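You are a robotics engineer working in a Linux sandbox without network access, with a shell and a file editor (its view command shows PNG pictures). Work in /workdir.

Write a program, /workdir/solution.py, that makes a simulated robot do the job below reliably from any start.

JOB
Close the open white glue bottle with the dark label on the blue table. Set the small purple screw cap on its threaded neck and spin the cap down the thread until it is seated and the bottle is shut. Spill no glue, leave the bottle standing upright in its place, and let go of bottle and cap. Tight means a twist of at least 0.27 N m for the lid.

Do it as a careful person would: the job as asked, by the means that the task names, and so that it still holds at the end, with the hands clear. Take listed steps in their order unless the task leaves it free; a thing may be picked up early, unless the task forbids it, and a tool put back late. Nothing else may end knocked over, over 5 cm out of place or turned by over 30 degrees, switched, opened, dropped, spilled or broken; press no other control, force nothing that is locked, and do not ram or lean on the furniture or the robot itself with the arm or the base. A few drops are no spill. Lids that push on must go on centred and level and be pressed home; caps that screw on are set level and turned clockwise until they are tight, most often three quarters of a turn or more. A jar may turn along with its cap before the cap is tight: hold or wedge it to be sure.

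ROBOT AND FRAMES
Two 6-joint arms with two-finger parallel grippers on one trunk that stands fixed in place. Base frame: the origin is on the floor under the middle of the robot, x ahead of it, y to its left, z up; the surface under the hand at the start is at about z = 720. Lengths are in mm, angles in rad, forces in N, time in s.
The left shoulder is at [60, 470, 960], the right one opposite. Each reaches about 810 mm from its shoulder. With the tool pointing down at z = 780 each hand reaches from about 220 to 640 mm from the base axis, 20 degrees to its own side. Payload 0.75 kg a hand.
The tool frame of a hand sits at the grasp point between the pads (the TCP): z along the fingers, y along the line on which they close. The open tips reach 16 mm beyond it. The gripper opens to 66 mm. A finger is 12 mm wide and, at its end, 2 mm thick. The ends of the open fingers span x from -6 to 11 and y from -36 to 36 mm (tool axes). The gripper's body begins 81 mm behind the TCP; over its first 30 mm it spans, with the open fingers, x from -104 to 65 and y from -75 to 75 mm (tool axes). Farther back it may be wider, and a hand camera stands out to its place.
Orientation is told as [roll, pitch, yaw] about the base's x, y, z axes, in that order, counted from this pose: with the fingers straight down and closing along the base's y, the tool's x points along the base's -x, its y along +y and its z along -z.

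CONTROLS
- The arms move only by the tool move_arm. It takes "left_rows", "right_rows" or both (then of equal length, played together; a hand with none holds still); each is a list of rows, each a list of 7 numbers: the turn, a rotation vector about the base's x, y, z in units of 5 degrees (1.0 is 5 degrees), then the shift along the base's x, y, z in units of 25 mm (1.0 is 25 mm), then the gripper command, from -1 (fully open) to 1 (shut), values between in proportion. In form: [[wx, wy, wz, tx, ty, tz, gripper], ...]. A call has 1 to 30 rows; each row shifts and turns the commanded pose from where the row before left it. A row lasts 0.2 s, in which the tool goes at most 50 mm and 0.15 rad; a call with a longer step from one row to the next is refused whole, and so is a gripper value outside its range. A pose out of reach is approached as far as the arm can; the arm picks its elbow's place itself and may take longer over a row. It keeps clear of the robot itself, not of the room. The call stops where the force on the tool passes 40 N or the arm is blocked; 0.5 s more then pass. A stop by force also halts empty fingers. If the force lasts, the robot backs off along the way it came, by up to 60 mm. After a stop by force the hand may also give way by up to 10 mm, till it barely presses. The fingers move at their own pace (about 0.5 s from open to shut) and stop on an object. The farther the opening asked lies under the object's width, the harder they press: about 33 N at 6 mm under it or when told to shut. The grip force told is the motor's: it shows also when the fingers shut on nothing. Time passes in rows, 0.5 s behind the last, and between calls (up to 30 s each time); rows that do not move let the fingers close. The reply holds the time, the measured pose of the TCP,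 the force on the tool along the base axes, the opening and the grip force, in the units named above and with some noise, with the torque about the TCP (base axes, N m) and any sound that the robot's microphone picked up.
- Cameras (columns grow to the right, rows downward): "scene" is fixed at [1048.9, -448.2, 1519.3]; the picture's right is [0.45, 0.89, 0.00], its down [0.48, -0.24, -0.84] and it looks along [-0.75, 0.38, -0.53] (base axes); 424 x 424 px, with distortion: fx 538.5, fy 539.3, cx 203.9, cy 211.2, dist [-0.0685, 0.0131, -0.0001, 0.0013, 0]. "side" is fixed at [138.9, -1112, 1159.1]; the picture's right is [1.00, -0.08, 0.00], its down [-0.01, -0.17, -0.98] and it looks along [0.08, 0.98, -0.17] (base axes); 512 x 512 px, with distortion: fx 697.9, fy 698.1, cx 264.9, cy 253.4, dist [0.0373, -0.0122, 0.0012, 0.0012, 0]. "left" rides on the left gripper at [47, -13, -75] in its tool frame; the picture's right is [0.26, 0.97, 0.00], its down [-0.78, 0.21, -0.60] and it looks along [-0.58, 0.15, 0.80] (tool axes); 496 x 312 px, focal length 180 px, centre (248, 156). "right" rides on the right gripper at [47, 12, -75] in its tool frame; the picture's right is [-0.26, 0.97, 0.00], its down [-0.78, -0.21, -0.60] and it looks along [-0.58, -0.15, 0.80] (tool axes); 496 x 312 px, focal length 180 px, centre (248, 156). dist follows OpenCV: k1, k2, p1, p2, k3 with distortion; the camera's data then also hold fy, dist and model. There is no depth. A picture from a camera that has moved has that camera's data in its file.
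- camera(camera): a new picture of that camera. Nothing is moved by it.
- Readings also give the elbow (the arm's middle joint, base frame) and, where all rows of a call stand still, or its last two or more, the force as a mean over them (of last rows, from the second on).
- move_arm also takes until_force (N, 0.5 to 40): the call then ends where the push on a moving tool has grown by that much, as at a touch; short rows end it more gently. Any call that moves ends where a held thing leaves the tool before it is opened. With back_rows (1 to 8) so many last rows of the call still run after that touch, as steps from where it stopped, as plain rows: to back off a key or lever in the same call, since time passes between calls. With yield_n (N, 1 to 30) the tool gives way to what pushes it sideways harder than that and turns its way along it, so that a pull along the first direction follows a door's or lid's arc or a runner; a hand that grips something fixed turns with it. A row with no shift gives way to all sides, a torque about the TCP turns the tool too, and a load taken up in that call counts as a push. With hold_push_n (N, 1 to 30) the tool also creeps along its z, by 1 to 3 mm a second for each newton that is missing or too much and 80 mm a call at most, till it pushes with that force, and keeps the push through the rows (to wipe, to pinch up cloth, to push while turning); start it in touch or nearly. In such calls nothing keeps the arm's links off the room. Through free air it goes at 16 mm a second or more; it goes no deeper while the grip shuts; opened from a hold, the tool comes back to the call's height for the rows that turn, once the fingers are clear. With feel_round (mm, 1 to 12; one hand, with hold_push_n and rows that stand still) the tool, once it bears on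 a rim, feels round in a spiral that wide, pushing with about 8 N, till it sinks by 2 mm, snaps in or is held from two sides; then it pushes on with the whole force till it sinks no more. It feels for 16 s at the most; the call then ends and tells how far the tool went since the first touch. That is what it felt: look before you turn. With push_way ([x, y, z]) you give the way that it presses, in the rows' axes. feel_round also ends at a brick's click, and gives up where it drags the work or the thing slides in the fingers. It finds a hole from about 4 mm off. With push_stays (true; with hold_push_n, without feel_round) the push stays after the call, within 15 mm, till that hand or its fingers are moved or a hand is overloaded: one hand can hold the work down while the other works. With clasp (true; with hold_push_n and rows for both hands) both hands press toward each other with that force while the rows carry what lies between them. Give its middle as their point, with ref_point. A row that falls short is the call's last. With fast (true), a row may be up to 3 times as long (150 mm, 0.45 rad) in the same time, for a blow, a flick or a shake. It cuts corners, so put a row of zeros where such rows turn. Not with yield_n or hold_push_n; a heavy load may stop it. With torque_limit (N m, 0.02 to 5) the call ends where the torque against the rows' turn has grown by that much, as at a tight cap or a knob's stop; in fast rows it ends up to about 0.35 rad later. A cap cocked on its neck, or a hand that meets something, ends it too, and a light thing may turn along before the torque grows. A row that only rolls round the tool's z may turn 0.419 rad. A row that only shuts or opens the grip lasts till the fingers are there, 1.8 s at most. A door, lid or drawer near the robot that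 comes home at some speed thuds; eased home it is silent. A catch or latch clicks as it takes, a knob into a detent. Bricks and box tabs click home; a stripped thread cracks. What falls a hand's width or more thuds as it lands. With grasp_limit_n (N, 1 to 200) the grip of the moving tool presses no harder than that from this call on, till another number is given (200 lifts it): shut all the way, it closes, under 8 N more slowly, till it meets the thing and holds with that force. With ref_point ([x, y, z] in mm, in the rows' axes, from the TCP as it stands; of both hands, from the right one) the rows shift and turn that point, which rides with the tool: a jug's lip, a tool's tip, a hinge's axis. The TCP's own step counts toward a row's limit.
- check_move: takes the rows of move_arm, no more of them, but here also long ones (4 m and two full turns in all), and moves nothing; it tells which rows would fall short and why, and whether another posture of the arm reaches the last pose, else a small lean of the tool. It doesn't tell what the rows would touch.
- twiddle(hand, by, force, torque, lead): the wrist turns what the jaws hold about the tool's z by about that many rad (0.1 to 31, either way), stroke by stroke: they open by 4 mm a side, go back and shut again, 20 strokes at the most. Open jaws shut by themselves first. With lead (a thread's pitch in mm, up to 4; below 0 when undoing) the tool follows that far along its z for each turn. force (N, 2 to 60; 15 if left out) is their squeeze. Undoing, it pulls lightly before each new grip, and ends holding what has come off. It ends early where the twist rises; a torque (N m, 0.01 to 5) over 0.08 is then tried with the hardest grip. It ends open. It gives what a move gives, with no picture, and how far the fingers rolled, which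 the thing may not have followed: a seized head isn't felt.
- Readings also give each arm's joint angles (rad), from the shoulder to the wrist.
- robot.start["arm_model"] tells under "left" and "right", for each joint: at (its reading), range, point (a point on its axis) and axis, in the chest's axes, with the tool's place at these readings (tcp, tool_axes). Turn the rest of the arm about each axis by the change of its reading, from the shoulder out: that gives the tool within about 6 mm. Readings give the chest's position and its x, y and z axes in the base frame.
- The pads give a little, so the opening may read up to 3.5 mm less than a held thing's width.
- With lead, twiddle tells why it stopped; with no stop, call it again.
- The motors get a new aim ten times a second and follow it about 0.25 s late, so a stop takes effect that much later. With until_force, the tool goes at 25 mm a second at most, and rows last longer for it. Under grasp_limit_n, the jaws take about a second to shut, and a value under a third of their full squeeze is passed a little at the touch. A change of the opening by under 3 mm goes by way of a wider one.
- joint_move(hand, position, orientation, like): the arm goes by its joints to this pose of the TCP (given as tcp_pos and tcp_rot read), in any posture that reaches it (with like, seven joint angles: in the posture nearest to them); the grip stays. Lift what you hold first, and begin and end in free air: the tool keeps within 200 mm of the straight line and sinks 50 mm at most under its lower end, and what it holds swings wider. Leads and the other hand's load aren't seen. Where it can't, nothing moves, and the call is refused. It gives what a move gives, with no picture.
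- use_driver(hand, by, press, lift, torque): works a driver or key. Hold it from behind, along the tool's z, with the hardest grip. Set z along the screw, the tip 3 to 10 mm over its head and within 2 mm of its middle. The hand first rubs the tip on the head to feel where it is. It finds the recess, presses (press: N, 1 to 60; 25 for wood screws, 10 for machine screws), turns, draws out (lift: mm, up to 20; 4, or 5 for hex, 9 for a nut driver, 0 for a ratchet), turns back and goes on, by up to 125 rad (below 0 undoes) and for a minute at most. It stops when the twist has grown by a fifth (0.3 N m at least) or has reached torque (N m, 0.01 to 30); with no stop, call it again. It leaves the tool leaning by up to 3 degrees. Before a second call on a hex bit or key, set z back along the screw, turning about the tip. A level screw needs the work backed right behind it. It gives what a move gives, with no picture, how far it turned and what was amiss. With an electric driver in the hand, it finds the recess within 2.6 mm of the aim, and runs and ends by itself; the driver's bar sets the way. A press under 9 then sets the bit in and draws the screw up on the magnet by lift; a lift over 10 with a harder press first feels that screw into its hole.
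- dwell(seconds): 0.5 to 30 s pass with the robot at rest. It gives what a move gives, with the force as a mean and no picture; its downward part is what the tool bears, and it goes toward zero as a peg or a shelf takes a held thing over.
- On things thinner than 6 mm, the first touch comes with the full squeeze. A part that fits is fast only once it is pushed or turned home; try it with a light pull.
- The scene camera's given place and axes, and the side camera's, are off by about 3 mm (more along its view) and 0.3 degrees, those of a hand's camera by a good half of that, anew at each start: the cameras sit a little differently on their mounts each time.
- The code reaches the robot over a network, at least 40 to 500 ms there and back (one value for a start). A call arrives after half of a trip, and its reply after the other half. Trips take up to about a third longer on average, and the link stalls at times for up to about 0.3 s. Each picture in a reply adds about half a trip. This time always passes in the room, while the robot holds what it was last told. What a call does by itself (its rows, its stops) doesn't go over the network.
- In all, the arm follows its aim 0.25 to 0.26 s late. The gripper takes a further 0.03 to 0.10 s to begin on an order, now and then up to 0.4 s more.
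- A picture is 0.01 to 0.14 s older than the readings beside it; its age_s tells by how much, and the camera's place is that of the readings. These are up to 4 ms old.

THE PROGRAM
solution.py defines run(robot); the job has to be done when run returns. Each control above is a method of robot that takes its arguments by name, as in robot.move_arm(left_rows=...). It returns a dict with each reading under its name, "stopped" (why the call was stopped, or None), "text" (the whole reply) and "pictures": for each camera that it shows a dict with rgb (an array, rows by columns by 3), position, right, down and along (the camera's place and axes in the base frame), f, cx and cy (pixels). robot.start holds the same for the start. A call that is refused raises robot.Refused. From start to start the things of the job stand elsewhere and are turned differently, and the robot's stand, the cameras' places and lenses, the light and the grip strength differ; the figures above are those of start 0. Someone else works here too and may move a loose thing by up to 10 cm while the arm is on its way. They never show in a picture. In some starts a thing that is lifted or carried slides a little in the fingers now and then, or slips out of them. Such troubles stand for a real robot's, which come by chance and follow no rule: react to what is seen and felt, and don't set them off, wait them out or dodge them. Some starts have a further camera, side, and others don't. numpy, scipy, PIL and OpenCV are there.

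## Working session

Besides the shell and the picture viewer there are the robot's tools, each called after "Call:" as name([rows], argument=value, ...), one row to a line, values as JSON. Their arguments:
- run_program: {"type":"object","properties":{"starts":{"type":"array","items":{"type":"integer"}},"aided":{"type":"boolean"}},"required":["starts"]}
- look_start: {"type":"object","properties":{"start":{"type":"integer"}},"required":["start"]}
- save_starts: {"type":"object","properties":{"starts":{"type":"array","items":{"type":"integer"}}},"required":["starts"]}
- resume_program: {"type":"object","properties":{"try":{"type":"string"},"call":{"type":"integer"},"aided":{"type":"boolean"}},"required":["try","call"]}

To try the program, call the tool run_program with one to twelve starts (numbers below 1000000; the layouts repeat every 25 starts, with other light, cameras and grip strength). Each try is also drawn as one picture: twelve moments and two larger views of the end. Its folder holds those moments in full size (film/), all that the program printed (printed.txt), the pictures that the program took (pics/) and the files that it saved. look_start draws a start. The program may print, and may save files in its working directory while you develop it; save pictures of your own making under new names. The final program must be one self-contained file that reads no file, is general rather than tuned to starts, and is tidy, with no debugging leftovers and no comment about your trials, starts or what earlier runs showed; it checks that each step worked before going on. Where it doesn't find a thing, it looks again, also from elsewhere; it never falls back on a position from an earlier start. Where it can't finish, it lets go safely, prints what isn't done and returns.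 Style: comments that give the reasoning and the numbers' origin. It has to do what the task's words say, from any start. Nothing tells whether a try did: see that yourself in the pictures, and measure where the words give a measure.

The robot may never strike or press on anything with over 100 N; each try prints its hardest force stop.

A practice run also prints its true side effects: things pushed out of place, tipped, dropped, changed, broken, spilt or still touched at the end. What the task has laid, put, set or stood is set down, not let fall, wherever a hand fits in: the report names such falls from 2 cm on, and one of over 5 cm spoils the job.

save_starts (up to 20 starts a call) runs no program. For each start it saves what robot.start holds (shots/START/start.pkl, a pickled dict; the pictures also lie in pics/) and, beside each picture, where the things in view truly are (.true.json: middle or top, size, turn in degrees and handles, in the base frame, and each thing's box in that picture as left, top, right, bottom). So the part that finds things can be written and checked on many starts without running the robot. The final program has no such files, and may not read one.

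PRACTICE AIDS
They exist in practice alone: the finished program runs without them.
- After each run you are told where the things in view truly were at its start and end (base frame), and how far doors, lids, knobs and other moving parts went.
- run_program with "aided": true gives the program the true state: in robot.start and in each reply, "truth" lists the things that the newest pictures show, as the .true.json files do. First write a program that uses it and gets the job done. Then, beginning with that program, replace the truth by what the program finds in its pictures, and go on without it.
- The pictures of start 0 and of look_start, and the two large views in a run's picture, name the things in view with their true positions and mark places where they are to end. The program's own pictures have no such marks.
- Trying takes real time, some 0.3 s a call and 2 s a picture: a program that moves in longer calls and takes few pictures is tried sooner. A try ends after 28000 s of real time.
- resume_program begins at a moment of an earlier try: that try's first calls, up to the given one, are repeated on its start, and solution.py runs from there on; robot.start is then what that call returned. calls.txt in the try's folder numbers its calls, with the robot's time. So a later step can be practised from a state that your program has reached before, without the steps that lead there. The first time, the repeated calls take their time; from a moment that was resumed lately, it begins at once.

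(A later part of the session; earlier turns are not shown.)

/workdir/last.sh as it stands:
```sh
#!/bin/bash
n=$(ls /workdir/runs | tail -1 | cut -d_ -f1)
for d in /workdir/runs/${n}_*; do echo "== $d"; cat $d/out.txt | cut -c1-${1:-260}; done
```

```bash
        self.home = self.bottle = upright(self.bottle.p, self.bottle.yaw)
        note("found", bottle=self.bottle, cap=self.cap)
        self.plan = Planner(self.holder, self.turner, Room(views, self.bottle, self.cap))

    def watch(self, arm, target):
        """Parks a free hand on its own side so that its camera, which looks out 25 degrees over the tips, sees a place."""
        way = target - self.high_pose(arm, *PARK, 0, 90).p
        dip = np.clip(np.arctan2(75 - way[2], length(way[:2]) + 47) + 22 * DEG, 55 * DEG, 90 * DEG)
        pose = Pose(target - way, tool_axes(np.arctan2(way[1], way[0]), dip))
        if arm.miss(pose) > 15:
            self.travel(arm, arm.postures(pose)[0])

    def views_from(self, *arms):
        return self.fixed_views() + [arm.look() for arm in arms]

    def other(self, arm):
        return self.turner if arm is self.holder else self.holder

    def bottle_stayed(self, *arms):
        """Looks whether the bottle still stands where it was seen, and refines that."""
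        pose, _ = confirm_bottle(self.views_from(*arms), self.bottle, np.r_[4, 4, STANDING[2:5], 3 * DEG])
        note("stayed?", bottle=pose)
        if not pose or length((pose.p - self.bottle.p)[:2]) > 6 or abs(wrap(pose.yaw - self.bottle.yaw)) > 8 * DEG:
            return False
        self.bottle = upright(pose.p, pose.yaw)
        return True

    def seek_bottle(self):
        """Finds the bottle anew, with both hands free."""
        for arm in self.arms.values():
            self.watch(arm, self.bottle.p)
        pose = find_bottle(self.views_from(*self.arms.values())) or find_bottle(self.sweep(self.arms.values()))
        note("sought", bottle=pose)
        if not pose:
            raise GiveUp("no standing bottle is to be seen")
        self.bottle = upright(pose.p, self.bottle.yaw + wrap(pose.yaw - self.bottle.yaw, np.pi))

    def seek_cap(self):
        self.watch(self.turner, self.cap.p * [1, 1, 0] + TABLE_Z * UP)
        cap = find_cap(self.views_from(self.turner)) or find_cap(self.sweep([self.turner]))
        note("sought", cap=cap)
        if not cap:
            raise GiveUp("the cap is nowhere to be seen")
        self.cap = cap

    # ------------------------------------------------------------ moving about

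    def travel(self, arm, goal):
        """Goes from one high posture to another."""
        for _ in range(3):
            try:
                if not arm.swing(goal):
                    return
            except self.link.robot.Refused as why:
                note("refused", why)
                start = arm.joints()
                if not arm.follow(np.linspace(start, goal, int(np.abs(goal - start).max() / 0.08) + 2)[1:]):
                    return
        raise GiveUp(f"the {arm.side} arm is held up on its way")

    def pinch(self, arm, width, force=200):
        """Shuts gently first, so that the thing is centred and not knocked, then firmly."""
        arm.grip(0, 7)
        arm.grip(0, force)
        return arm.holds(width)

    # ------------------------------------------------------------ the bottle

    def carry(self, arm, goal, width):
        """Carries the held bottle to a standing pose and sets it down. Tells whether it stayed in the fingers."""
        route = self.plan.route(arm, arm.joints(), self.bottle, goal, None if self.on_neck else self.cap)
        if not route:
            raise GiveUp("there is no free way for the bottle")
        *way, end = route[0]
        grasp = self.bottle.inverse() @ arm.pose()
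        arm.go(way[0], step=4)
        note("lifted", arm=arm)
        if arm.holds(width):
            arm.go(*way[1:], step=9)
        note("carried", arm=arm)
        if arm.holds(width):
            arm.go(end, step=3)
            arm.settle(end, 1.5, 2)
        pose = arm.pose() @ grasp.inverse()
        self.bottle = upright(pose.p, pose.yaw)
        note("set down", arm=arm, bottle=self.bottle)
        return arm.holds(width)

    def move_by_top(self, goal):
        """Takes the bottle by its neck, or its tight cap, and stands it as `goal`. Tells whether it was touched."""
        way = self.plan.neck_move(self.bottle, goal, None if self.on_neck else self.cap)
        if not way:
            raise GiveUp("neither hand can turn the bottle where it stands")
        arm, hand, above = way
        self.watch(self.other(arm), self.bottle.p)
        self.travel(arm, above)
        arm.grip(OPEN)
        arm.go(hand.shifted(-45 * hand.z))
        touched = False
        if self.bottle_stayed(*self.arms.values()):
            hand = Pose(self.bottle.p + NECK_GRIP_HEIGHT * UP, hand.R)
            arm.go(hand, step=10)
            arm.settle(hand)
            note("at top", arm=arm)
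            touched = self.bottle_stayed(*self.arms.values())
            width = CAP_WIDTH if self.on_neck else NECK_WIDTH
            if touched and self.pinch(arm, width):
                note("pinched", arm=arm)
                self.carry(arm, goal, width)
            self.let_go(arm)
            arm.go(arm.pose().shifted(-45 * arm.pose().z), step=12)
        arm.go(arm.raised(arm.pose(), TRAVEL_Z - 30))
        self.seek_bottle()
        return touched

    def let_go(self, arm, opening=OPEN):
        """Opens a little first, so that a leaning bottle is still guided while it rights itself."""
        if arm.opening == 0:
            arm.grip(min(arm.reading("gripper_width") + 6, OPEN))
        arm.grip(opening)

    def leave_bottle(self):
        arm = self.holder
        self.let_go(arm)
        hand = arm.pose()
        arm.go(hand.shifted(max(TABLE_Z + 200 - hand.p[2], 0) * UP), arm.raised(hand, TRAVEL_Z), step=14)

    def take_bottle(self):
        """Ends with the bottle standing in the level left hand."""
        arm = self.holder
        for _ in range(7):
            ways = (way for way in self.plan.holds(self.bottle, self.cap)
                    if self.on_neck or self.plan.work_spot(self.bottle, way[0], self.cap))
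            q, above = next(ways, (None, None))
            before = self.bottle
            if q is None:
                goal = self.plan.handy_stand(self.bottle, self.cap)
                if not goal:
                    raise GiveUp("the bottle stands where no hand can hold it")
                note("turn by top", bottle=goal)
                if self.move_by_top(goal):
                    continue
            else:
                note("hold", q / DEG)
                grasp = self.bottle.inverse() @ arm.pose_at(q)
                self.watch(self.turner, self.bottle.p)
                self.travel(arm, above)
                for height in (125, 0, None):
                    if not self.bottle_stayed(self.turner):
                        break
                    hand = (self.bottle @ grasp).shifted((height or 0) * UP)
                    if height is not None:
                        arm.go(hand, step=15)
                        note("down", arm.miss(hand), arm=arm)
                    elif arm.settle(hand) < 5 and self.pinch(arm, BOTTLE_THICKNESS):
                        note("held", arm.miss(hand), arm=arm)
                        return
                self.leave_bottle()
                self.seek_bottle()
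            if length(self.bottle.p - before.p) > 6:
                self.home = self.bottle     # someone else has given it a new place
        raise GiveUp("the bottle could not be taken")

    def bring_to_work(self):
        """Ends with the bottle standing, held, where the right hand can fetch the cap and turn it."""
        arm = self.holder
        for _ in range(5):
            if not arm.holds(BOTTLE_THICKNESS):
                self.take_bottle()
                self.taken_from = self.taken_from or self.bottle
            spot = self.plan.work_spot(self.bottle, arm.joints(), self.cap)
            if not spot:
                raise GiveUp("there is no place where both hands can work")
            note("work spot", bottle=spot[0])
            if not spot[1]:
                return
            if self.carry(arm, spot[0], BOTTLE_THICKNESS):
                # Let it stand by itself for a moment: then it is upright, and its neck at a known height.
                arm.grip(BOTTLE_THICKNESS + 6)
                note("eased", arm=arm)
                if self.pinch(arm, BOTTLE_THICKNESS):
                    note("regripped", arm=arm)
                    return
            self.leave_bottle()
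            self.seek_bottle()
        raise GiveUp("the bottle keeps slipping")

    def put_back(self):
        if length(self.bottle.p - self.taken_from.p) > 8:
            self.carry(self.holder, self.taken_from, BOTTLE_THICKNESS)
        self.leave_bottle()
        self.seek_bottle()
        for _ in range(3):
            if length(self.bottle.p - self.home.p) < 12 and abs(wrap(self.bottle.yaw - self.home.yaw)) < 12 * DEG:
                return
            self.move_by_top(self.home)

    # ------------------------------------------------------------ the cap

    def fetch_cap(self):
        """Ends with the cap lifted in the right hand. Gives its pose in the hand, or None if that failed."""
        arm = self.turner
        avoid = [placed(BOTTLE_BALLS, self.bottle),
                 self.holder.balls(self.holder.joints(), BOTTLE_THICKNESS) + [0, 0, 0, 8]]
        hand, above = next(self.plan.cap_grasps(self.cap, avoid), (None, None))
        if not hand:
            raise GiveUp("the cap lies where the hand can't get at it")
        self.travel(arm, above)
        arm.grip(CAP_OPENING)
        held = None
        for height in (CAP_HOVER, 0, None):
            cap, _ = confirm_cap([arm.look()], self.cap)
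            note("cap look", cap=cap)
            if not cap or length(cap.p - self.cap.p) > 8:
                break
            self.cap = upright(cap.p, 0, CAP_HALF)
            hand = Pose(self.cap.p + CAP_GRIP_HEIGHT * UP, hand.R)
            if height is not None:
                arm.go(hand.shifted(height * UP), step=20 if height else 10)
            elif arm.settle(hand) < 3 and self.pinch(arm, CAP_WIDTH):
                cap, _ = confirm_cap([arm.look()], self.cap, reaches=(4, 2, 1.5))
                held = cap and arm.pose().inverse() @ upright(cap.p, 0, CAP_HALF)
                note("cap gripped", held and held.p, cap=cap, arm=arm)
        if not held:
            arm.grip(CAP_OPENING)
        if arm.pose().p[2] < hand.p[2] + CAP_HOVER - 10:
            arm.go(hand.shifted(CAP_HOVER * UP), step=12)
        arm.go(arm.pose_at(above), step=18)
        return held if arm.holds(CAP_WIDTH) else None

    def see_neck(self, view):
        """The place of the bottle's foot, as its mouth and outline show it to the hand above."""
        pose, _ = confirm_bottle([view], self.bottle, np.array([6, 6, 0.3, 0.7 * DEG, 0.7 * DEG, 4 * DEG]))
        note("body", bottle=pose)
        mouth, shares = fit_shape([view], [(MOUTH, mouth_edge)], pose or self.bottle,
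                                  np.array([3, 3, 0.1, 1e-4, 1e-4, 1e-4]), (4, 2.5, 1.5) if pose else (8, 5, 3, 1.5))
        note("mouth", shares, bottle=mouth)
        return mouth if shares[0] > 0.5 else pose

    def set_cap_on(self, held):
        """Lowers the held cap over the neck till it rests on the thread. Tells whether it does."""
        arm = self.turner
        yaw = (arm.pose() @ held).yaw

        def hand_for(place, height):
            return upright(place, yaw, height) @ held.inverse()

        def height():
            return (arm.pose() @ held).p[2] - TABLE_Z

        on_rim = NECK_TOP + CAP_HALF
        for _ in range(4):
            arm.go(hand_for(self.bottle.p, OVER_NECK_Z - CAP_GRIP_HEIGHT - TABLE_Z), step=18)
            if not arm.holds(CAP_WIDTH):
                return False
            view = arm.look()
            cap, _ = confirm_cap([view], arm.pose() @ held, np.array([2, 2, 1, 1 * DEG, 1 * DEG, 1 * DEG]))
            note("in hand", cap and (arm.pose().inverse() @ cap).minus(held), cap=arm.pose() @ held)
            neck = self.see_neck(view)
            if not neck:
                continue
            top = neck @ (NECK_TOP * UP)
            self.bottle = upright(neck @ (HOLD_HEIGHT * UP), neck.yaw)
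            arm.go(hand_for(top, on_rim + 12), step=10)
            arm.go(hand_for(top, on_rim + 7), step=5)
            arm.go(hand_for(top, on_rim + 3), step=5)
            note("above", (arm.pose() @ held).p - top, arm=arm)
            arm.go(hand_for(top, on_rim - 6), step=3)
            note("enter", (arm.pose() @ held).p - top, arm=arm)
            if height() > on_rim - 3:
                arm.play([arm.row()] * 4, hold_push_n=4, feel_round=6)
            else:
                arm.go(hand_for(top, CAP_ON_THREAD - 1), step=4)
            note("on", height(), arm=arm)
            if height() < CAP_ON_THREAD + 8:
                return True
            arm.go(arm.pose().shifted(25 * UP), step=8)
        return False

    def twist(self, count=1):
        """The torque against clockwise turning."""
        readings = [self.turner.reading("torque")[2]]
        for _ in range(count - 1):
            self.link.call("dwell", seconds=0.5)
            readings.append(self.turner.reading("torque")[2])
        return np.mean(readings)

    def screw(self):
        arm = self.turner
        turned = 0.0
        for _ in range(4):
            arm.grip(CAP_WIDTH + 18)
            self.cap = upright(self.bottle.p, 0, CAP_ON_THREAD - PITCH * turned / (2 * np.pi))
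            outward = np.arctan2(*(self.cap.p - arm.shoulder)[1::-1])
            hand = Pose(self.cap.p + 4 * UP, tool_axes(outward + 2.75, 90 * DEG))
            start, wound = arm.joints(), arm.postures(hand)[0]
            level = np.r_[wound[:5], start[5]]
            arm.follow(arm.line([arm.pose_at(level)], 12) + list(np.linspace(level, wound, 20)))
            cap, _ = confirm_cap([arm.look()], self.cap, reaches=(5, 3, 1.5))
            note("wound", cap=cap, arm=arm)
            if not cap:
                raise GiveUp("the cap is not on the neck")
            hand = Pose([*cap.p[:2], hand.p[2]], hand.R)
            arm.settle(hand, 0.7)
            if not self.pinch(arm, CAP_WIDTH, 26):
                continue
            note("gripped", arm=arm)
            q, stroke = arm.joints(), 0.0
            hand, lead = arm.pose(), arm.aim - q
            while q[5] < 2.75:
                stroke += 0.4 if turned + stroke < 3.9 else 0.12
                q = arm.solve(hand.turned(-stroke * UP).shifted(-PITCH * stroke / (2 * np.pi) * UP), q)
                arm.command(np.linspace(arm.aim, q + lead, 4)[1:])
                note("turn %.2f" % stroke, arm=arm)
                if self.twist() > 0.25:
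                    twist = self.twist(4)
                    note("twist", twist)
                    if twist > TIGHT:
                        self.tight = True
                        break
            turned += stroke
            if self.tight:
                break
        arm.grip(CAP_WIDTH + 18)
        note("released", arm=arm)
        arm.go(arm.pose().shifted(45 * UP), arm.raised(arm.pose(), TRAVEL_Z), step=15)
        self.watch(arm, self.bottle.p)

    def do(self):
        self.survey()
        for _ in range(6):
            self.bring_to_work()
            held = self.fetch_cap()
            if held and self.set_cap_on(held):
                break
            self.seek_cap()
        else:
            raise GiveUp("the cap could not be set on the neck")
        self.on_neck = True
        self.screw()
        self.put_back()
E
cat > src/tail.py <<'E'

import sys,time; sys.path.insert(0,'/workdir/src')
from dev import devrun
ROBOT=None; T0=time.time()
def note(*a,arm=None,**k):
    o=''
    for n,name,h in(('bottle','glue bottle',86.5),('cap','lid',0)):
        if n in k:
            P=k[n];t=ROBOT.truth(name)
            if P is None:o+=' %s None'%n+(' true %s'%t['centre'] if t else '');continue
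            c=P@[0,0,h];o+=' %s %s y%.0f t%.1f'%(n,c,P.yaw/DEG,P.tilt/DEG)
            if t:o+=' ERR %s'%(c-t['centre'])+(' y%.0f'%wrap(P.yaw/DEG-t['yaw'],180) if h else '')+' tt%d'%t['tilt']
    s=' '.join('%.2f'%x if isinstance(x,float) else str(x) for x in a)+o
    if arm: ROBOT.show(arm,s+' |')
    else: print('#%d %.0fs'%(len(ROBOT.log)-1,time.time()-T0),s)
def main(robot):
    global ROBOT; ROBOT=robot
    Job(robot).do()
def run(robot): devrun(main,robot)
E
cat > mk.sh <<'E'
#!/bin/bash
cd /workdir; cat src/p1.py src/p2.py src/p3a.py src/p3b.py src/p4.py src/p5.py > src/core.py; cat src/core.py ${1:-src/tail.py} > solution.py; python3 -c "import solution"
E
chmod +x mk.sh; ./mk.sh; python3 - <<'E'
import sys; sys.path.insert(0,'src')
from core import *
import dv
class R: pass
for i in (0,7,13):
    R.start=dv.load(i)[0]; l=Link(R)
    for s in('left','right'):
        a=Arm(l,s);print(a.kink,a.upper,a.fore,a.hand,(a.joints()-np.array(a.reading('joint angles'))[JOINTS]).round(4),a.mount.p)
E
```

```text
0.19592657197784474 305.8568292518577 299.9853496422783 199.7132694639993 [ 0.0002 -0.0014  0.002  -0.0014 -0.0008  0.0002] [ 45.24424777 -13.71892521 -74.60120062]
0.19595871307478344 305.83023068362616 299.9468452909615 199.7132694639993 [ 0.0005  0.0007 -0.0003 -0.0008 -0.0014  0.0004] [ 46.7584326   13.15996583 -76.07623992]
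0.19594497139978675 305.82423056389763 299.981682774132 199.81000975927105 [ 0.0007  0.0017 -0.0027 -0.0003  0.0015  0.0009] [ 46.96872221 -14.28468671 -74.7878791 ]
0.19593965840076455 305.8584966941412 300.01249973959426 199.81801720565642 [ 0.     -0.0018  0.0007 -0.0009 -0.0013  0.0018] [ 46.47942217  12.78981282 -75.92749175]
0.19593873392249525 305.8641201579551 300.03029847000454 199.81774195501256 [-0.0006  0.0008 -0.001  -0.0006  0.0009  0.0014] [ 46.70261597 -10.96796422 -74.8694158 ]
0.19589456547814132 305.867062626887 300.02681546821776 199.72323350076226 [ 0.0011 -0.003   0.0031 -0.0009 -0.0022  0.0008] [ 47.75281147  12.53140477 -76.04507144]
```

Call:
run_program(starts=[10], aided=true)

```text
start 10: the program ran to its end; ended at 282 s after 173 calls; force stops 0; side effects: none; picture: runs/011_start10/film.png
truly, at the start (base frame, mm): glue bottle middle [568.0, 71.0, 806.0], turned -41.0 degrees; lid middle [460.0, -70.0, 735.0], turned -180.0 degrees; cleaner spray trigger middle [570.0, -339.0, 900.0], turned to -0.0 degrees (shut 0.0, open 20.0); cleaner spray middle [570.0, -370.0, 832.0], turned -90.0 degrees
truly, at the end (base frame, mm): glue bottle middle [567.0, 65.0, 806.0], turned -42.0 degrees; cleaner spray trigger middle [570.0, -339.0, 900.0], turned to -0.0 degrees (shut 0.0, open 20.0); lid middle [567.0, 65.0, 882.0], turned 32.0 degrees; cleaner spray middle [570.0, -370.0, 832.0], turned -90.0 degrees
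truly, parts that move: cleaner spray trigger turns from 0 (shut) to 20 (open) degrees: -0 at the start, -0 to -0 on the way, -0 at the end
```

```bash
cd /workdir; ./last.sh 300
```

```text
== /workdir/runs/011_start10
#24 25s calibrated 12 [577.1 238.  355.2 398.1 105.6 370.5 337.6 539.7 552.1 299.1 470.5 414.2] [-0.5 -0.4  0.1  1.7 -0.5  3.9 -0.   1.  -0.2  0.5  1.9 -0.3] [-0.5 -0.3  0.2  2.  -1.   2.3 -0.1 -0.9 -0.5 -0.3  0.1  1. ]
#24 26s found bottle [569.1  71.8 806.5] y-41 t0.0 ERR [1.1 0.8 0.5] y-0 tt0 cap [462.  -69.2 735.7] y-13 t0.0 ERR [2.  0.8 0.7] tt0
#24 27s hold [ 37.3  56.1  88.2  -7.7 -45.7  -0.4]
#29 33s stayed? bottle [569.1  71.6 806.8] y-41 t0.0 ERR [1.1 0.6 0.8] y0 tt0
#30 down 19.08 | [573.8  68.8 915. ] z [ 42.8 -36.8] F -12 9 6 Tz 0.01 w 66.1 0.0 <460 -70 735 y-180 t0> <568 71 806 y-41 t0>
#33 36s stayed? bottle [569.1  71.6 806.8] y-41 t0.0 ERR [1.1 0.6 0.8] y0 tt0
#34 down 5.85 | [572.6  68.8 804.2] z [ 43.  -36.9] F -11 11 10 Tz -0.09 w 66.1 0.0 <460 -70 735 y-180 t0> <568 71 806 y-41 t0>
#37 39s stayed? bottle [569.2  71.5 806.8] y-41 t0.0 ERR [1.2 0.5 0.8] y0 tt0
#43 held 1.85 | [574.7  67.2 807.3] z [ 43.1 -36.8] F 8 -6 -4 Tz -0.05 w 39.2 29.7 <460 -70 735 y-180 t0> <569 72 807 y-40 t0>
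#43 44s work spot bottle [320.  -40.  806.5] y-63 t0.0 ERR [-249.  -112.    -0.5] y-23 tt0
#44 lifted | [572.8  68.3 807.4] z [ 43.  -36.7] F 13 -11 -11 Tz 0.08 w 39.2 29.3 <460 -70 735 y-180 t0> <567 73 807 y-40 t1>
#46 carried | [328.  -44.1 820.3] z [ 26.  -50.4] F 8 -11 -18 Tz -0.09 w 39.2 29.2 <460 -70 735 y-180 t0> <324 -38 819 y-62 t0>
#49 set down bottle [320.8 -40.4 806.5] y-63 t0.0 ERR [ 0.8 -1.4 -1.5] y-0 tt0 | [324.3 -46.1 809.2] z [ 25.8 -50.5] F -2 8 8 Tz -0.09 w 39.2 29.2 <460 -70 735 y-180 t0> <320 -39 808 y-63 t0>
#50 eased | [324.5 -46.4 809.8] z [ 25.9 -50.5] F -2 8 8 Tz -0.11 w 47.9 0.1 <460 -70 735 y-180 t0> <321 -40 806 y-62 t0>
#52 regripped | [323.5 -47.7 809.6] z [ 25.6 -50.6] F -1 5 8 Tz -0.05 w 39.2 29.0 <460 -70 735 y-180 t0> <320 -41 807 y-63 t1>
#55 62s cap look cap [462.4 -69.1 735.7] y-7 t0.0 ERR [2.4 0.9 0.7] tt0
#57 64s cap look cap [463.3 -69.6 735. ] y-2 t0.0 ERR [ 3.3  0.4 -0. ] tt0
#59 66s cap look cap [463.1 -69.9 735. ] y-7 t0.0 ERR [ 3.1  0.1 -0. ] tt0
#66 cap gripped [ 0.  -0.9  9. ] cap [465.  -67.3 735.2] y-24 t0.0 ERR [ 5.   0.7 -2.8] tt0 | [464.3 -66.7 744. ] z [0.3 0.5] F -8 -8 -4 Tz 0.03 w 28.3 28.9 <460 -68 738 y180 t0> <320 -42 807 y-63 t0>
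#70 81s in hand [ 0.6  0.2 -1.1 -0.   0.   0. ] cap [323.2 -40.9 946.4] y0 t0.6 ERR [ 4.2  1.1 -3.6] tt1
#70 81s body bottle [322.6 -41.3 806.5] y-63 t0.4 ERR [ 2.6  0.7 -0.5] y0 tt0
#70 81s mouth [0.6] bottle [322.1 -41.1 806.5] y-63 t0.4 ERR [ 2.1  0.9 -0.5] y0 tt0
#73 above [-1.3  0.9 19.2] | [319.9 -40.2 921.2] z [0.3 0.6] F 1 4 7 Tz -0.03 w 28.3 29.1 <317 -42 916 y170 t0> <320 -42 807 y-63 t0>
#74 enter [ 0.7  0.2 11.5] | [321.9 -41.  913.5] z [0.4 0.8] F 1 3 11 Tz -0.01 w 28.3 28.7 <319 -43 908 y170 t1> <320 -42 807 y-63 t0>
#75 on 163.36 | [322.  -41.9 892.3] z [0.4 0.8] F 3 4 6 Tz -0.02 w 28.3 28.7 <318 -44 887 y170 t1> <320 -42 807 y-63 t1>
#79 wound cap [321.4 -41.7 884.4] y0 t0.0 ERR [ 2.4  1.3 -0.6] tt1 | [321.3 -42.2 886.7] z [-1.9 -2.9] F -10 -18 -1 Tz -0.01 w 48.3 0.0 <319 -43 885 y-176 t1> <320 -42 807 y-63 t1>
#85 gripped | [324.1 -39.8 893.8] z [0.2 0.8] F 1 -0 1 Tz -0.01 w 28.0 23.2 <320 -42 885 y-175 t0> <320 -42 807 y-63 t0>
#86 turn 0.40 | [324.6 -40.3 894.3] z [1.3 0.2] F 3 3 0 Tz 0.02 w 28.0 23.5 <320 -41 886 y162 t1> <321 -42 807 y-63 t0>
#87 turn 0.80 | [324.9 -41.  894.9] z [ 1.8 -0.3] F -3 -6 -1 Tz 0.07 w 28.0 23.3 <320 -41 886 y139 t2> <321 -42 807 y-63 t0>
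#88 turn 1.20 | [324.7 -41.2 900.6] z [ 2.2 -1.1] F -8 -17 -6 Tz 0.06 w 28.0 23.5 <321 -40 892 y117 t2> <321 -42 807 y-63 t0>
#89 turn 1.60 | [324.5 -41.4 905.7] z [ 2.2 -1.8] F -8 -18 -2 Tz 0.12 w 28.0 23.8 <321 -40 897 y94 t2> <321 -42 807 y-63 t0>
#90 turn 2.00 | [324.5 -41.  907.3] z [ 1.6 -2.6] F -12 -24 -4 Tz 0.15 w 28.0 23.5 <322 -39 899 y71 t3> <321 -41 807 y-63 t1>
#91 turn 2.40 | [324.2 -40.3 906.7] z [ 0.8 -3.2] F -13 -24 -4 Tz 0.07 w 28.0 22.7 <323 -39 898 y48 t3> <322 -41 807 y-63 t1>
#92 turn 2.80 | [323.9 -39.7 906.8] z [-0.5 -3.3] F -12 -22 -2 Tz 0.1 w 28.0 23.1 <323 -39 898 y25 t3> <322 -41 807 y-63 t1>
#93 turn 3.20 | [323.5 -39.1 906.7] z [-1.5 -2.7] F -8 -13 0 Tz 0.1 w 28.0 24.0 <324 -39 898 y2 t3> <322 -41 807 y-63 t1>
#94 turn 3.60 | [323.2 -38.1 906.8] z [-2.5 -2.2] F -7 -11 2 Tz 0.01 w 28.0 23.3 <323 -39 898 y-21 t3> <322 -41 807 y-63 t1>
#95 turn 4.00 | [324.1 -36.7 905.1] z [-2.9 -1.3] F 5 8 6 Tz 0.05 w 28.0 23.2 <324 -38 897 y-44 t3> <323 -41 807 y-63 t1>
#96 turn 4.12 | [324.2 -36.9 902.3] z [-3. -1.] F 5 6 2 Tz 0.08 w 28.0 23.4 <324 -39 894 y-50 t3> <322 -41 807 y-63 t1>
#97 turn 4.24 | [323.6 -37.2 900.8] z [-3.2 -0.8] F 2 4 1 Tz 0.06 w 28.0 23.1 <323 -39 892 y-58 t3> <322 -41 807 y-63 t1>
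#98 turn 4.36 | [323.2 -36.9 898.8] z [-3.4 -0.5] F 1 3 -1 Tz 0.07 w 28.0 23.0 <323 -39 890 y-64 t3> <322 -41 807 y-63 t1>
#99 turn 4.48 | [323.7 -37.1 897.4] z [-3.5 -0.3] F 8 13 2 Tz 0.03 w 28.0 23.3 <323 -40 889 y-71 t3> <322 -41 807 y-63 t1>
#100 turn 4.60 | [323.8 -37.5 893.5] z [-3.3 -0.1] F 8 16 -0 Tz 0.07 w 28.3 23.6 <323 -40 885 y-77 t1> <322 -41 807 y-63 t1>
#101 turn 4.72 | [323.4 -37.7 893.3] z [-3.4 -0.1] F 11 18 0 Tz 0.03 w 28.3 23.0 <322 -41 885 y-84 t1> <321 -41 807 y-63 t0>
#102 turn 4.84 | [323.  -37.5 893.4] z [-3.3  0.2] F 10 15 -1 Tz 0.01 w 28.3 23.4 <321 -41 885 y-92 t1> <321 -41 807 y-63 t0>
#103 turn 4.96 | [323.2 -37.7 893.3] z [-3.1  0.5] F 8 12 -2 Tz 0.04 w 28.3 23.5 <321 -41 885 y-98 t1> <321 -41 807 y-63 t1>
#104 turn 5.08 | [323.4 -37.6 893.3] z [-2.9  0.7] F 13 20 1 Tz 0.11 w 28.3 23.5 <321 -41 885 y-105 t1> <321 -42 807 y-63 t1>
#105 turn 5.20 | [323.5 -37.9 893.2] z [-2.7  1. ] F 9 13 -4 Tz 0.06 w 28.3 23.0 <321 -41 884 y-112 t1> <321 -42 807 y-63 t1>
#106 turn 5.32 | [323.7 -38.  893.3] z [-2.4  1.1] F 12 19 2 Tz 0.06 w 28.3 23.7 <321 -41 884 y-119 t1> <320 -42 807 y-63 t1>
#107 turn 5.44 | [323.9 -38.1 893.3] z [-2.2  1.3] F 3 6 -6 Tz 0.09 w 28.3 23.7 <321 -41 884 y-126 t1> <320 -42 807 y-63 t1>
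#108 turn 5.56 | [324.2 -38.2 893.2] z [-1.9  1.4] F 12 17 2 Tz 0.07 w 28.3 23.6 <321 -41 884 y-133 t1> <320 -42 807 y-63 t1>
#112 wound cap [320.5 -41.5 881. ] y2 t0.0 ERR [ 0.5  0.5 -3. ] tt0 | [320.8 -41.2 886.6] z [0.2 0.1] F 6 12 -4 Tz -0.02 w 48.3 0.0 <320 -42 884 y-133 t0> <320 -42 807 y-63 t0>
#117 gripped | [320.6 -42.7 883.5] z [-0.2 -0.1] F 5 6 8 Tz 0.05 w 28.7 22.8 <320 -42 884 y-132 t0> <320 -42 807 y-63 t0>
#118 turn 0.12 | [320.4 -42.5 883.5] z [-0.2 -0.2] F -5 -10 3 Tz 0.05 w 28.7 22.4 <320 -42 884 y-139 t0> <320 -42 807 y-63 t0>
#119 turn 0.24 | [320.2 -42.3 883.4] z [-0.2 -0.1] F -1 -3 3 Tz 0.02 w 28.7 22.4 <320 -42 884 y-146 t0> <320 -42 807 y-63 t0>
#120 turn 0.36 | [320.1 -42.1 883.4] z [-0.1 -0.1] F -1 -2 4 Tz 0.03 w 28.7 22.2 <320 -42 884 y-152 t0> <320 -42 807 y-63 t0>
#121 turn 0.48 | [319.9 -41.7 883.3] z [ 0.3 -0.3] F 1 0 6 Tz 0.05 w 28.7 21.9 <320 -42 884 y-159 t0> <320 -42 807 y-63 t0>
#122 turn 0.60 | [319.8 -41.5 883.1] z [ 0.3 -0.4] F -8 -17 -1 Tz 0.07 w 28.7 22.1 <320 -42 884 y-166 t0> <320 -42 807 y-63 t0>
#123 turn 0.72 | [319.7 -41.3 883.1] z [ 0.3 -0.4] F -2 -6 2 Tz 0.06 w 28.7 22.0 <319 -42 884 y-173 t0> <320 -42 807 y-63 t0>
#124 turn 0.84 | [319.4 -41.2 883. ] z [ 0.4 -0.6] F -0 -1 4 Tz 0.03 w 28.7 22.2 <319 -42 884 y-180 t0> <320 -42 807 y-63 t0>
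#125 turn 0.96 | [319.1 -41.  883. ] z [ 0.5 -0.8] F -2 -4 1 Tz 0.1 w 28.7 22.4 <319 -42 884 y173 t0> <319 -42 807 y-64 t0>
#126 turn 1.08 | [318.2 -41.3 883. ] z [ 0.4 -1.1] F -7 -11 -1 Tz 0.05 w 28.7 22.5 <318 -42 884 y167 t0> <318 -43 807 y-64 t0>
#127 turn 1.20 | [318.5 -41.  882.9] z [ 0.4 -1.3] F -10 -16 -1 Tz 0.08 w 28.7 22.3 <318 -42 883 y160 t1> <318 -43 807 y-64 t0>
#128 turn 1.32 | [318.2 -41.  882.9] z [ 0.4 -1.4] F -8 -13 0 Tz 0.07 w 28.7 22.5 <318 -43 883 y153 t0> <318 -43 807 y-64 t0>
#129 turn 1.44 | [318.  -41.  882.8] z [ 0.4 -1.6] F -8 -12 -0 Tz 0.09 w 28.7 22.0 <317 -43 883 y146 t0> <318 -43 807 y-64 t0>
#130 turn 1.56 | [318.2 -40.8 882.7] z [ 0.4 -1.7] F -2 -2 3 Tz 0.09 w 28.7 22.2 <317 -43 883 y139 t0> <317 -43 807 y-64 t0>
#131 turn 1.68 | [318.1 -40.8 882.6] z [ 0.5 -1.9] F -10 -15 1 Tz 0.06 w 28.7 22.3 <317 -43 883 y132 t0> <317 -43 807 y-64 t0>
#132 turn 1.80 | [317.9 -41.  882.5] z [ 0.4 -2. ] F -8 -14 -1 Tz 0.06 w 28.7 21.8 <317 -43 883 y125 t0> <317 -44 807 y-64 t0>
#133 turn 1.92 | [318.  -40.9 882.4] z [ 0.1 -2.4] F -9 -16 -0 Tz 0.14 w 28.7 21.8 <316 -44 883 y119 t0> <317 -44 807 y-64 t0>
#134 turn 2.04 | [318.  -40.7 882.4] z [ 0.2 -2.3] F -3 -2 2 Tz 0.12 w 28.7 22.6 <316 -44 883 y112 t0> <317 -44 807 y-64 t0>
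#135 turn 2.16 | [318.2 -40.7 882.3] z [-0.1 -2.5] F -10 -16 0 Tz 0.08 w 28.7 21.8 <316 -44 883 y105 t0> <317 -44 807 y-64 t0>
#136 turn 2.28 | [318.3 -40.8 882.3] z [-0.3 -2.6] F -8 -13 -1 Tz 0.11 w 28.7 22.4 <316 -44 883 y98 t1> <316 -44 807 y-64 t0>
#137 turn 2.40 | [318.4 -40.9 882.2] z [-0.3 -2.5] F -2 -5 3 Tz 0.13 w 28.7 22.1 <316 -44 883 y91 t1> <316 -44 807 y-64 t1>
#138 turn 2.52 | [318.2 -41.2 882.2] z [-0.6 -2.8] F -9 -16 0 Tz 0.07 w 28.7 21.8 <315 -44 883 y84 t1> <316 -44 807 y-64 t1>
#139 turn 2.64 | [318.3 -41.2 882.1] z [-0.8 -2.7] F -2 -5 2 Tz 0.07 w 28.7 22.5 <315 -44 883 y77 t1> <316 -44 807 y-64 t1>
#140 turn 2.76 | [318.7 -41.3 882. ] z [-0.9 -2.7] F -3 -5 3 Tz 0.08 w 28.7 22.0 <315 -44 883 y70 t1> <316 -44 807 y-64 t1>
#141 turn 2.88 | [318.8 -41.4 881.9] z [-1.1 -2.6] F -8 -13 0 Tz 0.11 w 28.7 22.8 <315 -44 883 y63 t1> <316 -44 807 y-64 t1>
#142 turn 3.00 | [318.9 -41.4 881.9] z [-1.2 -2.6] F -3 -5 2 Tz 0.1 w 28.7 22.4 <315 -44 882 y56 t1> <316 -44 807 y-64 t1>
#143 turn 3.12 | [318.9 -41.5 881.8] z [-1.5 -2.6] F -1 -2 3 Tz 0.11 w 28.7 22.3 <314 -44 882 y50 t1> <316 -44 807 y-64 t1>
#144 turn 3.24 | [319.  -41.5 881.8] z [-1.6 -2.6] F -7 -14 -0 Tz 0.11 w 28.7 21.9 <314 -43 882 y43 t1> <316 -44 807 y-64 t1>
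#145 turn 3.36 | [319.2 -41.4 881.8] z [-1.7 -2.6] F -5 -11 0 Tz 0.1 w 28.7 22.0 <314 -43 882 y36 t2> <316 -44 807 y-64 t1>
#146 turn 3.48 | [319.3 -41.4 881.9] z [-1.9 -2.4] F -2 -4 0 Tz 0.09 w 28.7 22.3 <314 -43 882 y29 t2> <316 -44 807 y-64 t1>
#147 turn 3.60 | [319.5 -41.4 881.9] z [-2.  -2.4] F -6 -11 -1 Tz 0.16 w 28.7 22.1 <315 -43 882 y22 t2> <316 -44 807 y-64 t2>
#148 turn 3.72 | [319.6 -41.3 881.8] z [-1.9 -2.3] F -3 -8 0 Tz 0.31 w 28.7 22.4 <315 -42 882 y16 t2> <316 -44 807 y-64 t2>
#151 217s twist 0.29
#152 turn 3.84 | [319.8 -41.6 881.7] z [-2.1 -2.2] F 11 16 9 Tz 0.39 w 28.7 22.7 <315 -42 882 y10 t2> <316 -44 807 y-64 t2>
#155 222s twist 0.40
#156 released | [320.3 -41.9 881.7] z [-1.9 -2.2] F -2 -4 -1 Tz 0.0 w 47.6 0.0 <315 -42 882 y10 t2> <317 -44 807 y-64 t2>
#159 lifted | [321.  -48.4 812.8] z [ 25.5 -50.6] F 5 -12 -19 Tz -0.07 w 39.2 29.0 <317 -41 885 y11 t1> <317 -41 810 y-64 t1>
#161 carried | [567.9  60.  817.9] z [ 42.  -38.2] F -13 11 6 Tz -0.15 w 38.8 27.8 <557 69 889 y32 t3> <560 66 814 y-43 t3>
#164 set down bottle [569.4  70.3 806.5] y-41 t0.0 ERR [ 5.4  2.3 -1.5] y1 tt3 | [571.6  61.5 811.3] z [ 42.3 -37.9] F 12 -10 -1 Tz -0.08 w 38.8 28.2 <561 71 883 y32 t3> <564 68 808 y-42 t3>
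#173 249s sought bottle [568.5  65.4 807.1] y-41 t0.0 ERR [1.5 0.4 1.1] y1 tt0
```

```bash
cd /workdir && ls && wc -l src/*.py && cat mk.sh && cat src/tail.py src/dev.py
```

```text
an1.py
an2.py
an3.py
an4.py
an5.py
an6.py
an7.py
dv.py
last.sh
mk.sh
pics
runs
shots
shw.py
solution.py
src
start0
summ.py
  1314 src/core.py
    26 src/dev.py
    81 src/lib0.py
   286 src/p1.py
   218 src/p2.py
   100 src/p3a.py
   128 src/p3b.py
   173 src/p4.py
   409 src/p5.py
    19 src/tail.py
   117 src/vis0.py
    51 src/x1.py
    32 src/x2.py
    19 src/x3.py
  2973 total
#!/bin/bash
cd /workdir; cat src/p1.py src/p2.py src/p3a.py src/p3b.py src/p4.py src/p5.py > src/core.py; cat src/core.py ${1:-src/tail.py} > solution.py; python3 -c "import solution"

import sys,time; sys.path.insert(0,'/workdir/src')
from dev import devrun
ROBOT=None; T0=time.time()
def note(*a,arm=None,**k):
    o=''
    for n,name,h in(('bottle','glue bottle',86.5),('cap','lid',0)):
        if n in k:
            P=k[n];t=ROBOT.truth(name)
            if P is None:o+=' %s None'%n+(' true %s'%t['centre'] if t else '');continue
            c=P@[0,0,h];o+=' %s %s y%.0f t%.1f'%(n,c,P.yaw/DEG,P.tilt/DEG)
            if t:o+=' ERR %s'%(c-t['centre'])+(' y%.0f'%wrap(P.yaw/DEG-t['yaw'],180) if h else '')+' tt%d'%t['tilt']
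    s=' '.join('%.2f'%x if isinstance(x,float) else str(x) for x in a)+o
    if arm: ROBOT.show(arm,s+' |')
    else: print('#%d %.0fs'%(len(ROBOT.log)-1,time.time()-T0),s)
def main(robot):
    global ROBOT; ROBOT=robot
    Job(robot).do()
def run(robot): devrun(main,robot)
import sys,pickle,traceback
import numpy as np
class Logged:
    def __init__(s,robot):
        s._r=robot; s.start=robot.start; s.Refused=robot.Refused; s.log=[('start',{},robot.start)]
    def __getattr__(s,n):
        def f(**k):
            r=getattr(s._r,n)(**k); s.log.append((n,k,r))
            if r['stopped']: print('   #%d STOPPED'%(len(s.log)-1),n,r['stopped'])
            ex={a:b for a,b in r.items() if not a.startswith(('left_','right_','chest')) and 'joints allow' not in a and a not in('t','text','stopped','truth','pictures','taken')}
            if ex: print('   #%d'%(len(s.log)-1),n,ex)
            return r
        return f
    def truth(s,name):
        for n,k,r in s.log[::-1]:
            for t in r.get('truth',[]):
                if t['name']==name: return t
    def show(s,arm,tag=''):
        P=arm.pose()
        print('#%d'%(len(s.log)-1),tag,P.p,'z',np.degrees(P.z[:2]),'F','%.0f %.0f %.0f'%tuple(arm.reading('contact_force')),'Tz',arm.reading('torque')[2],'w',arm.reading('gripper_width'),arm.reading('finger_force'),*['<%d %d %d y%d t%d>'%(*t['centre'],t['yaw'],t['tilt']) for t in (s.truth('lid'),s.truth('glue bottle')) if t])
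def devrun(main,robot):
    robot=Logged(robot); old=sys.stdout; sys.stdout=open('out.txt','w')
    np.set_printoptions(precision=1,suppress=True,linewidth=200)
    try: main(robot)
    except Exception: traceback.print_exc(file=sys.stdout); traceback.print_exc(file=old)
    finally: pickle.dump(robot.log,open('log.pkl','wb')); sys.stdout.flush(); sys.stdout=old
```

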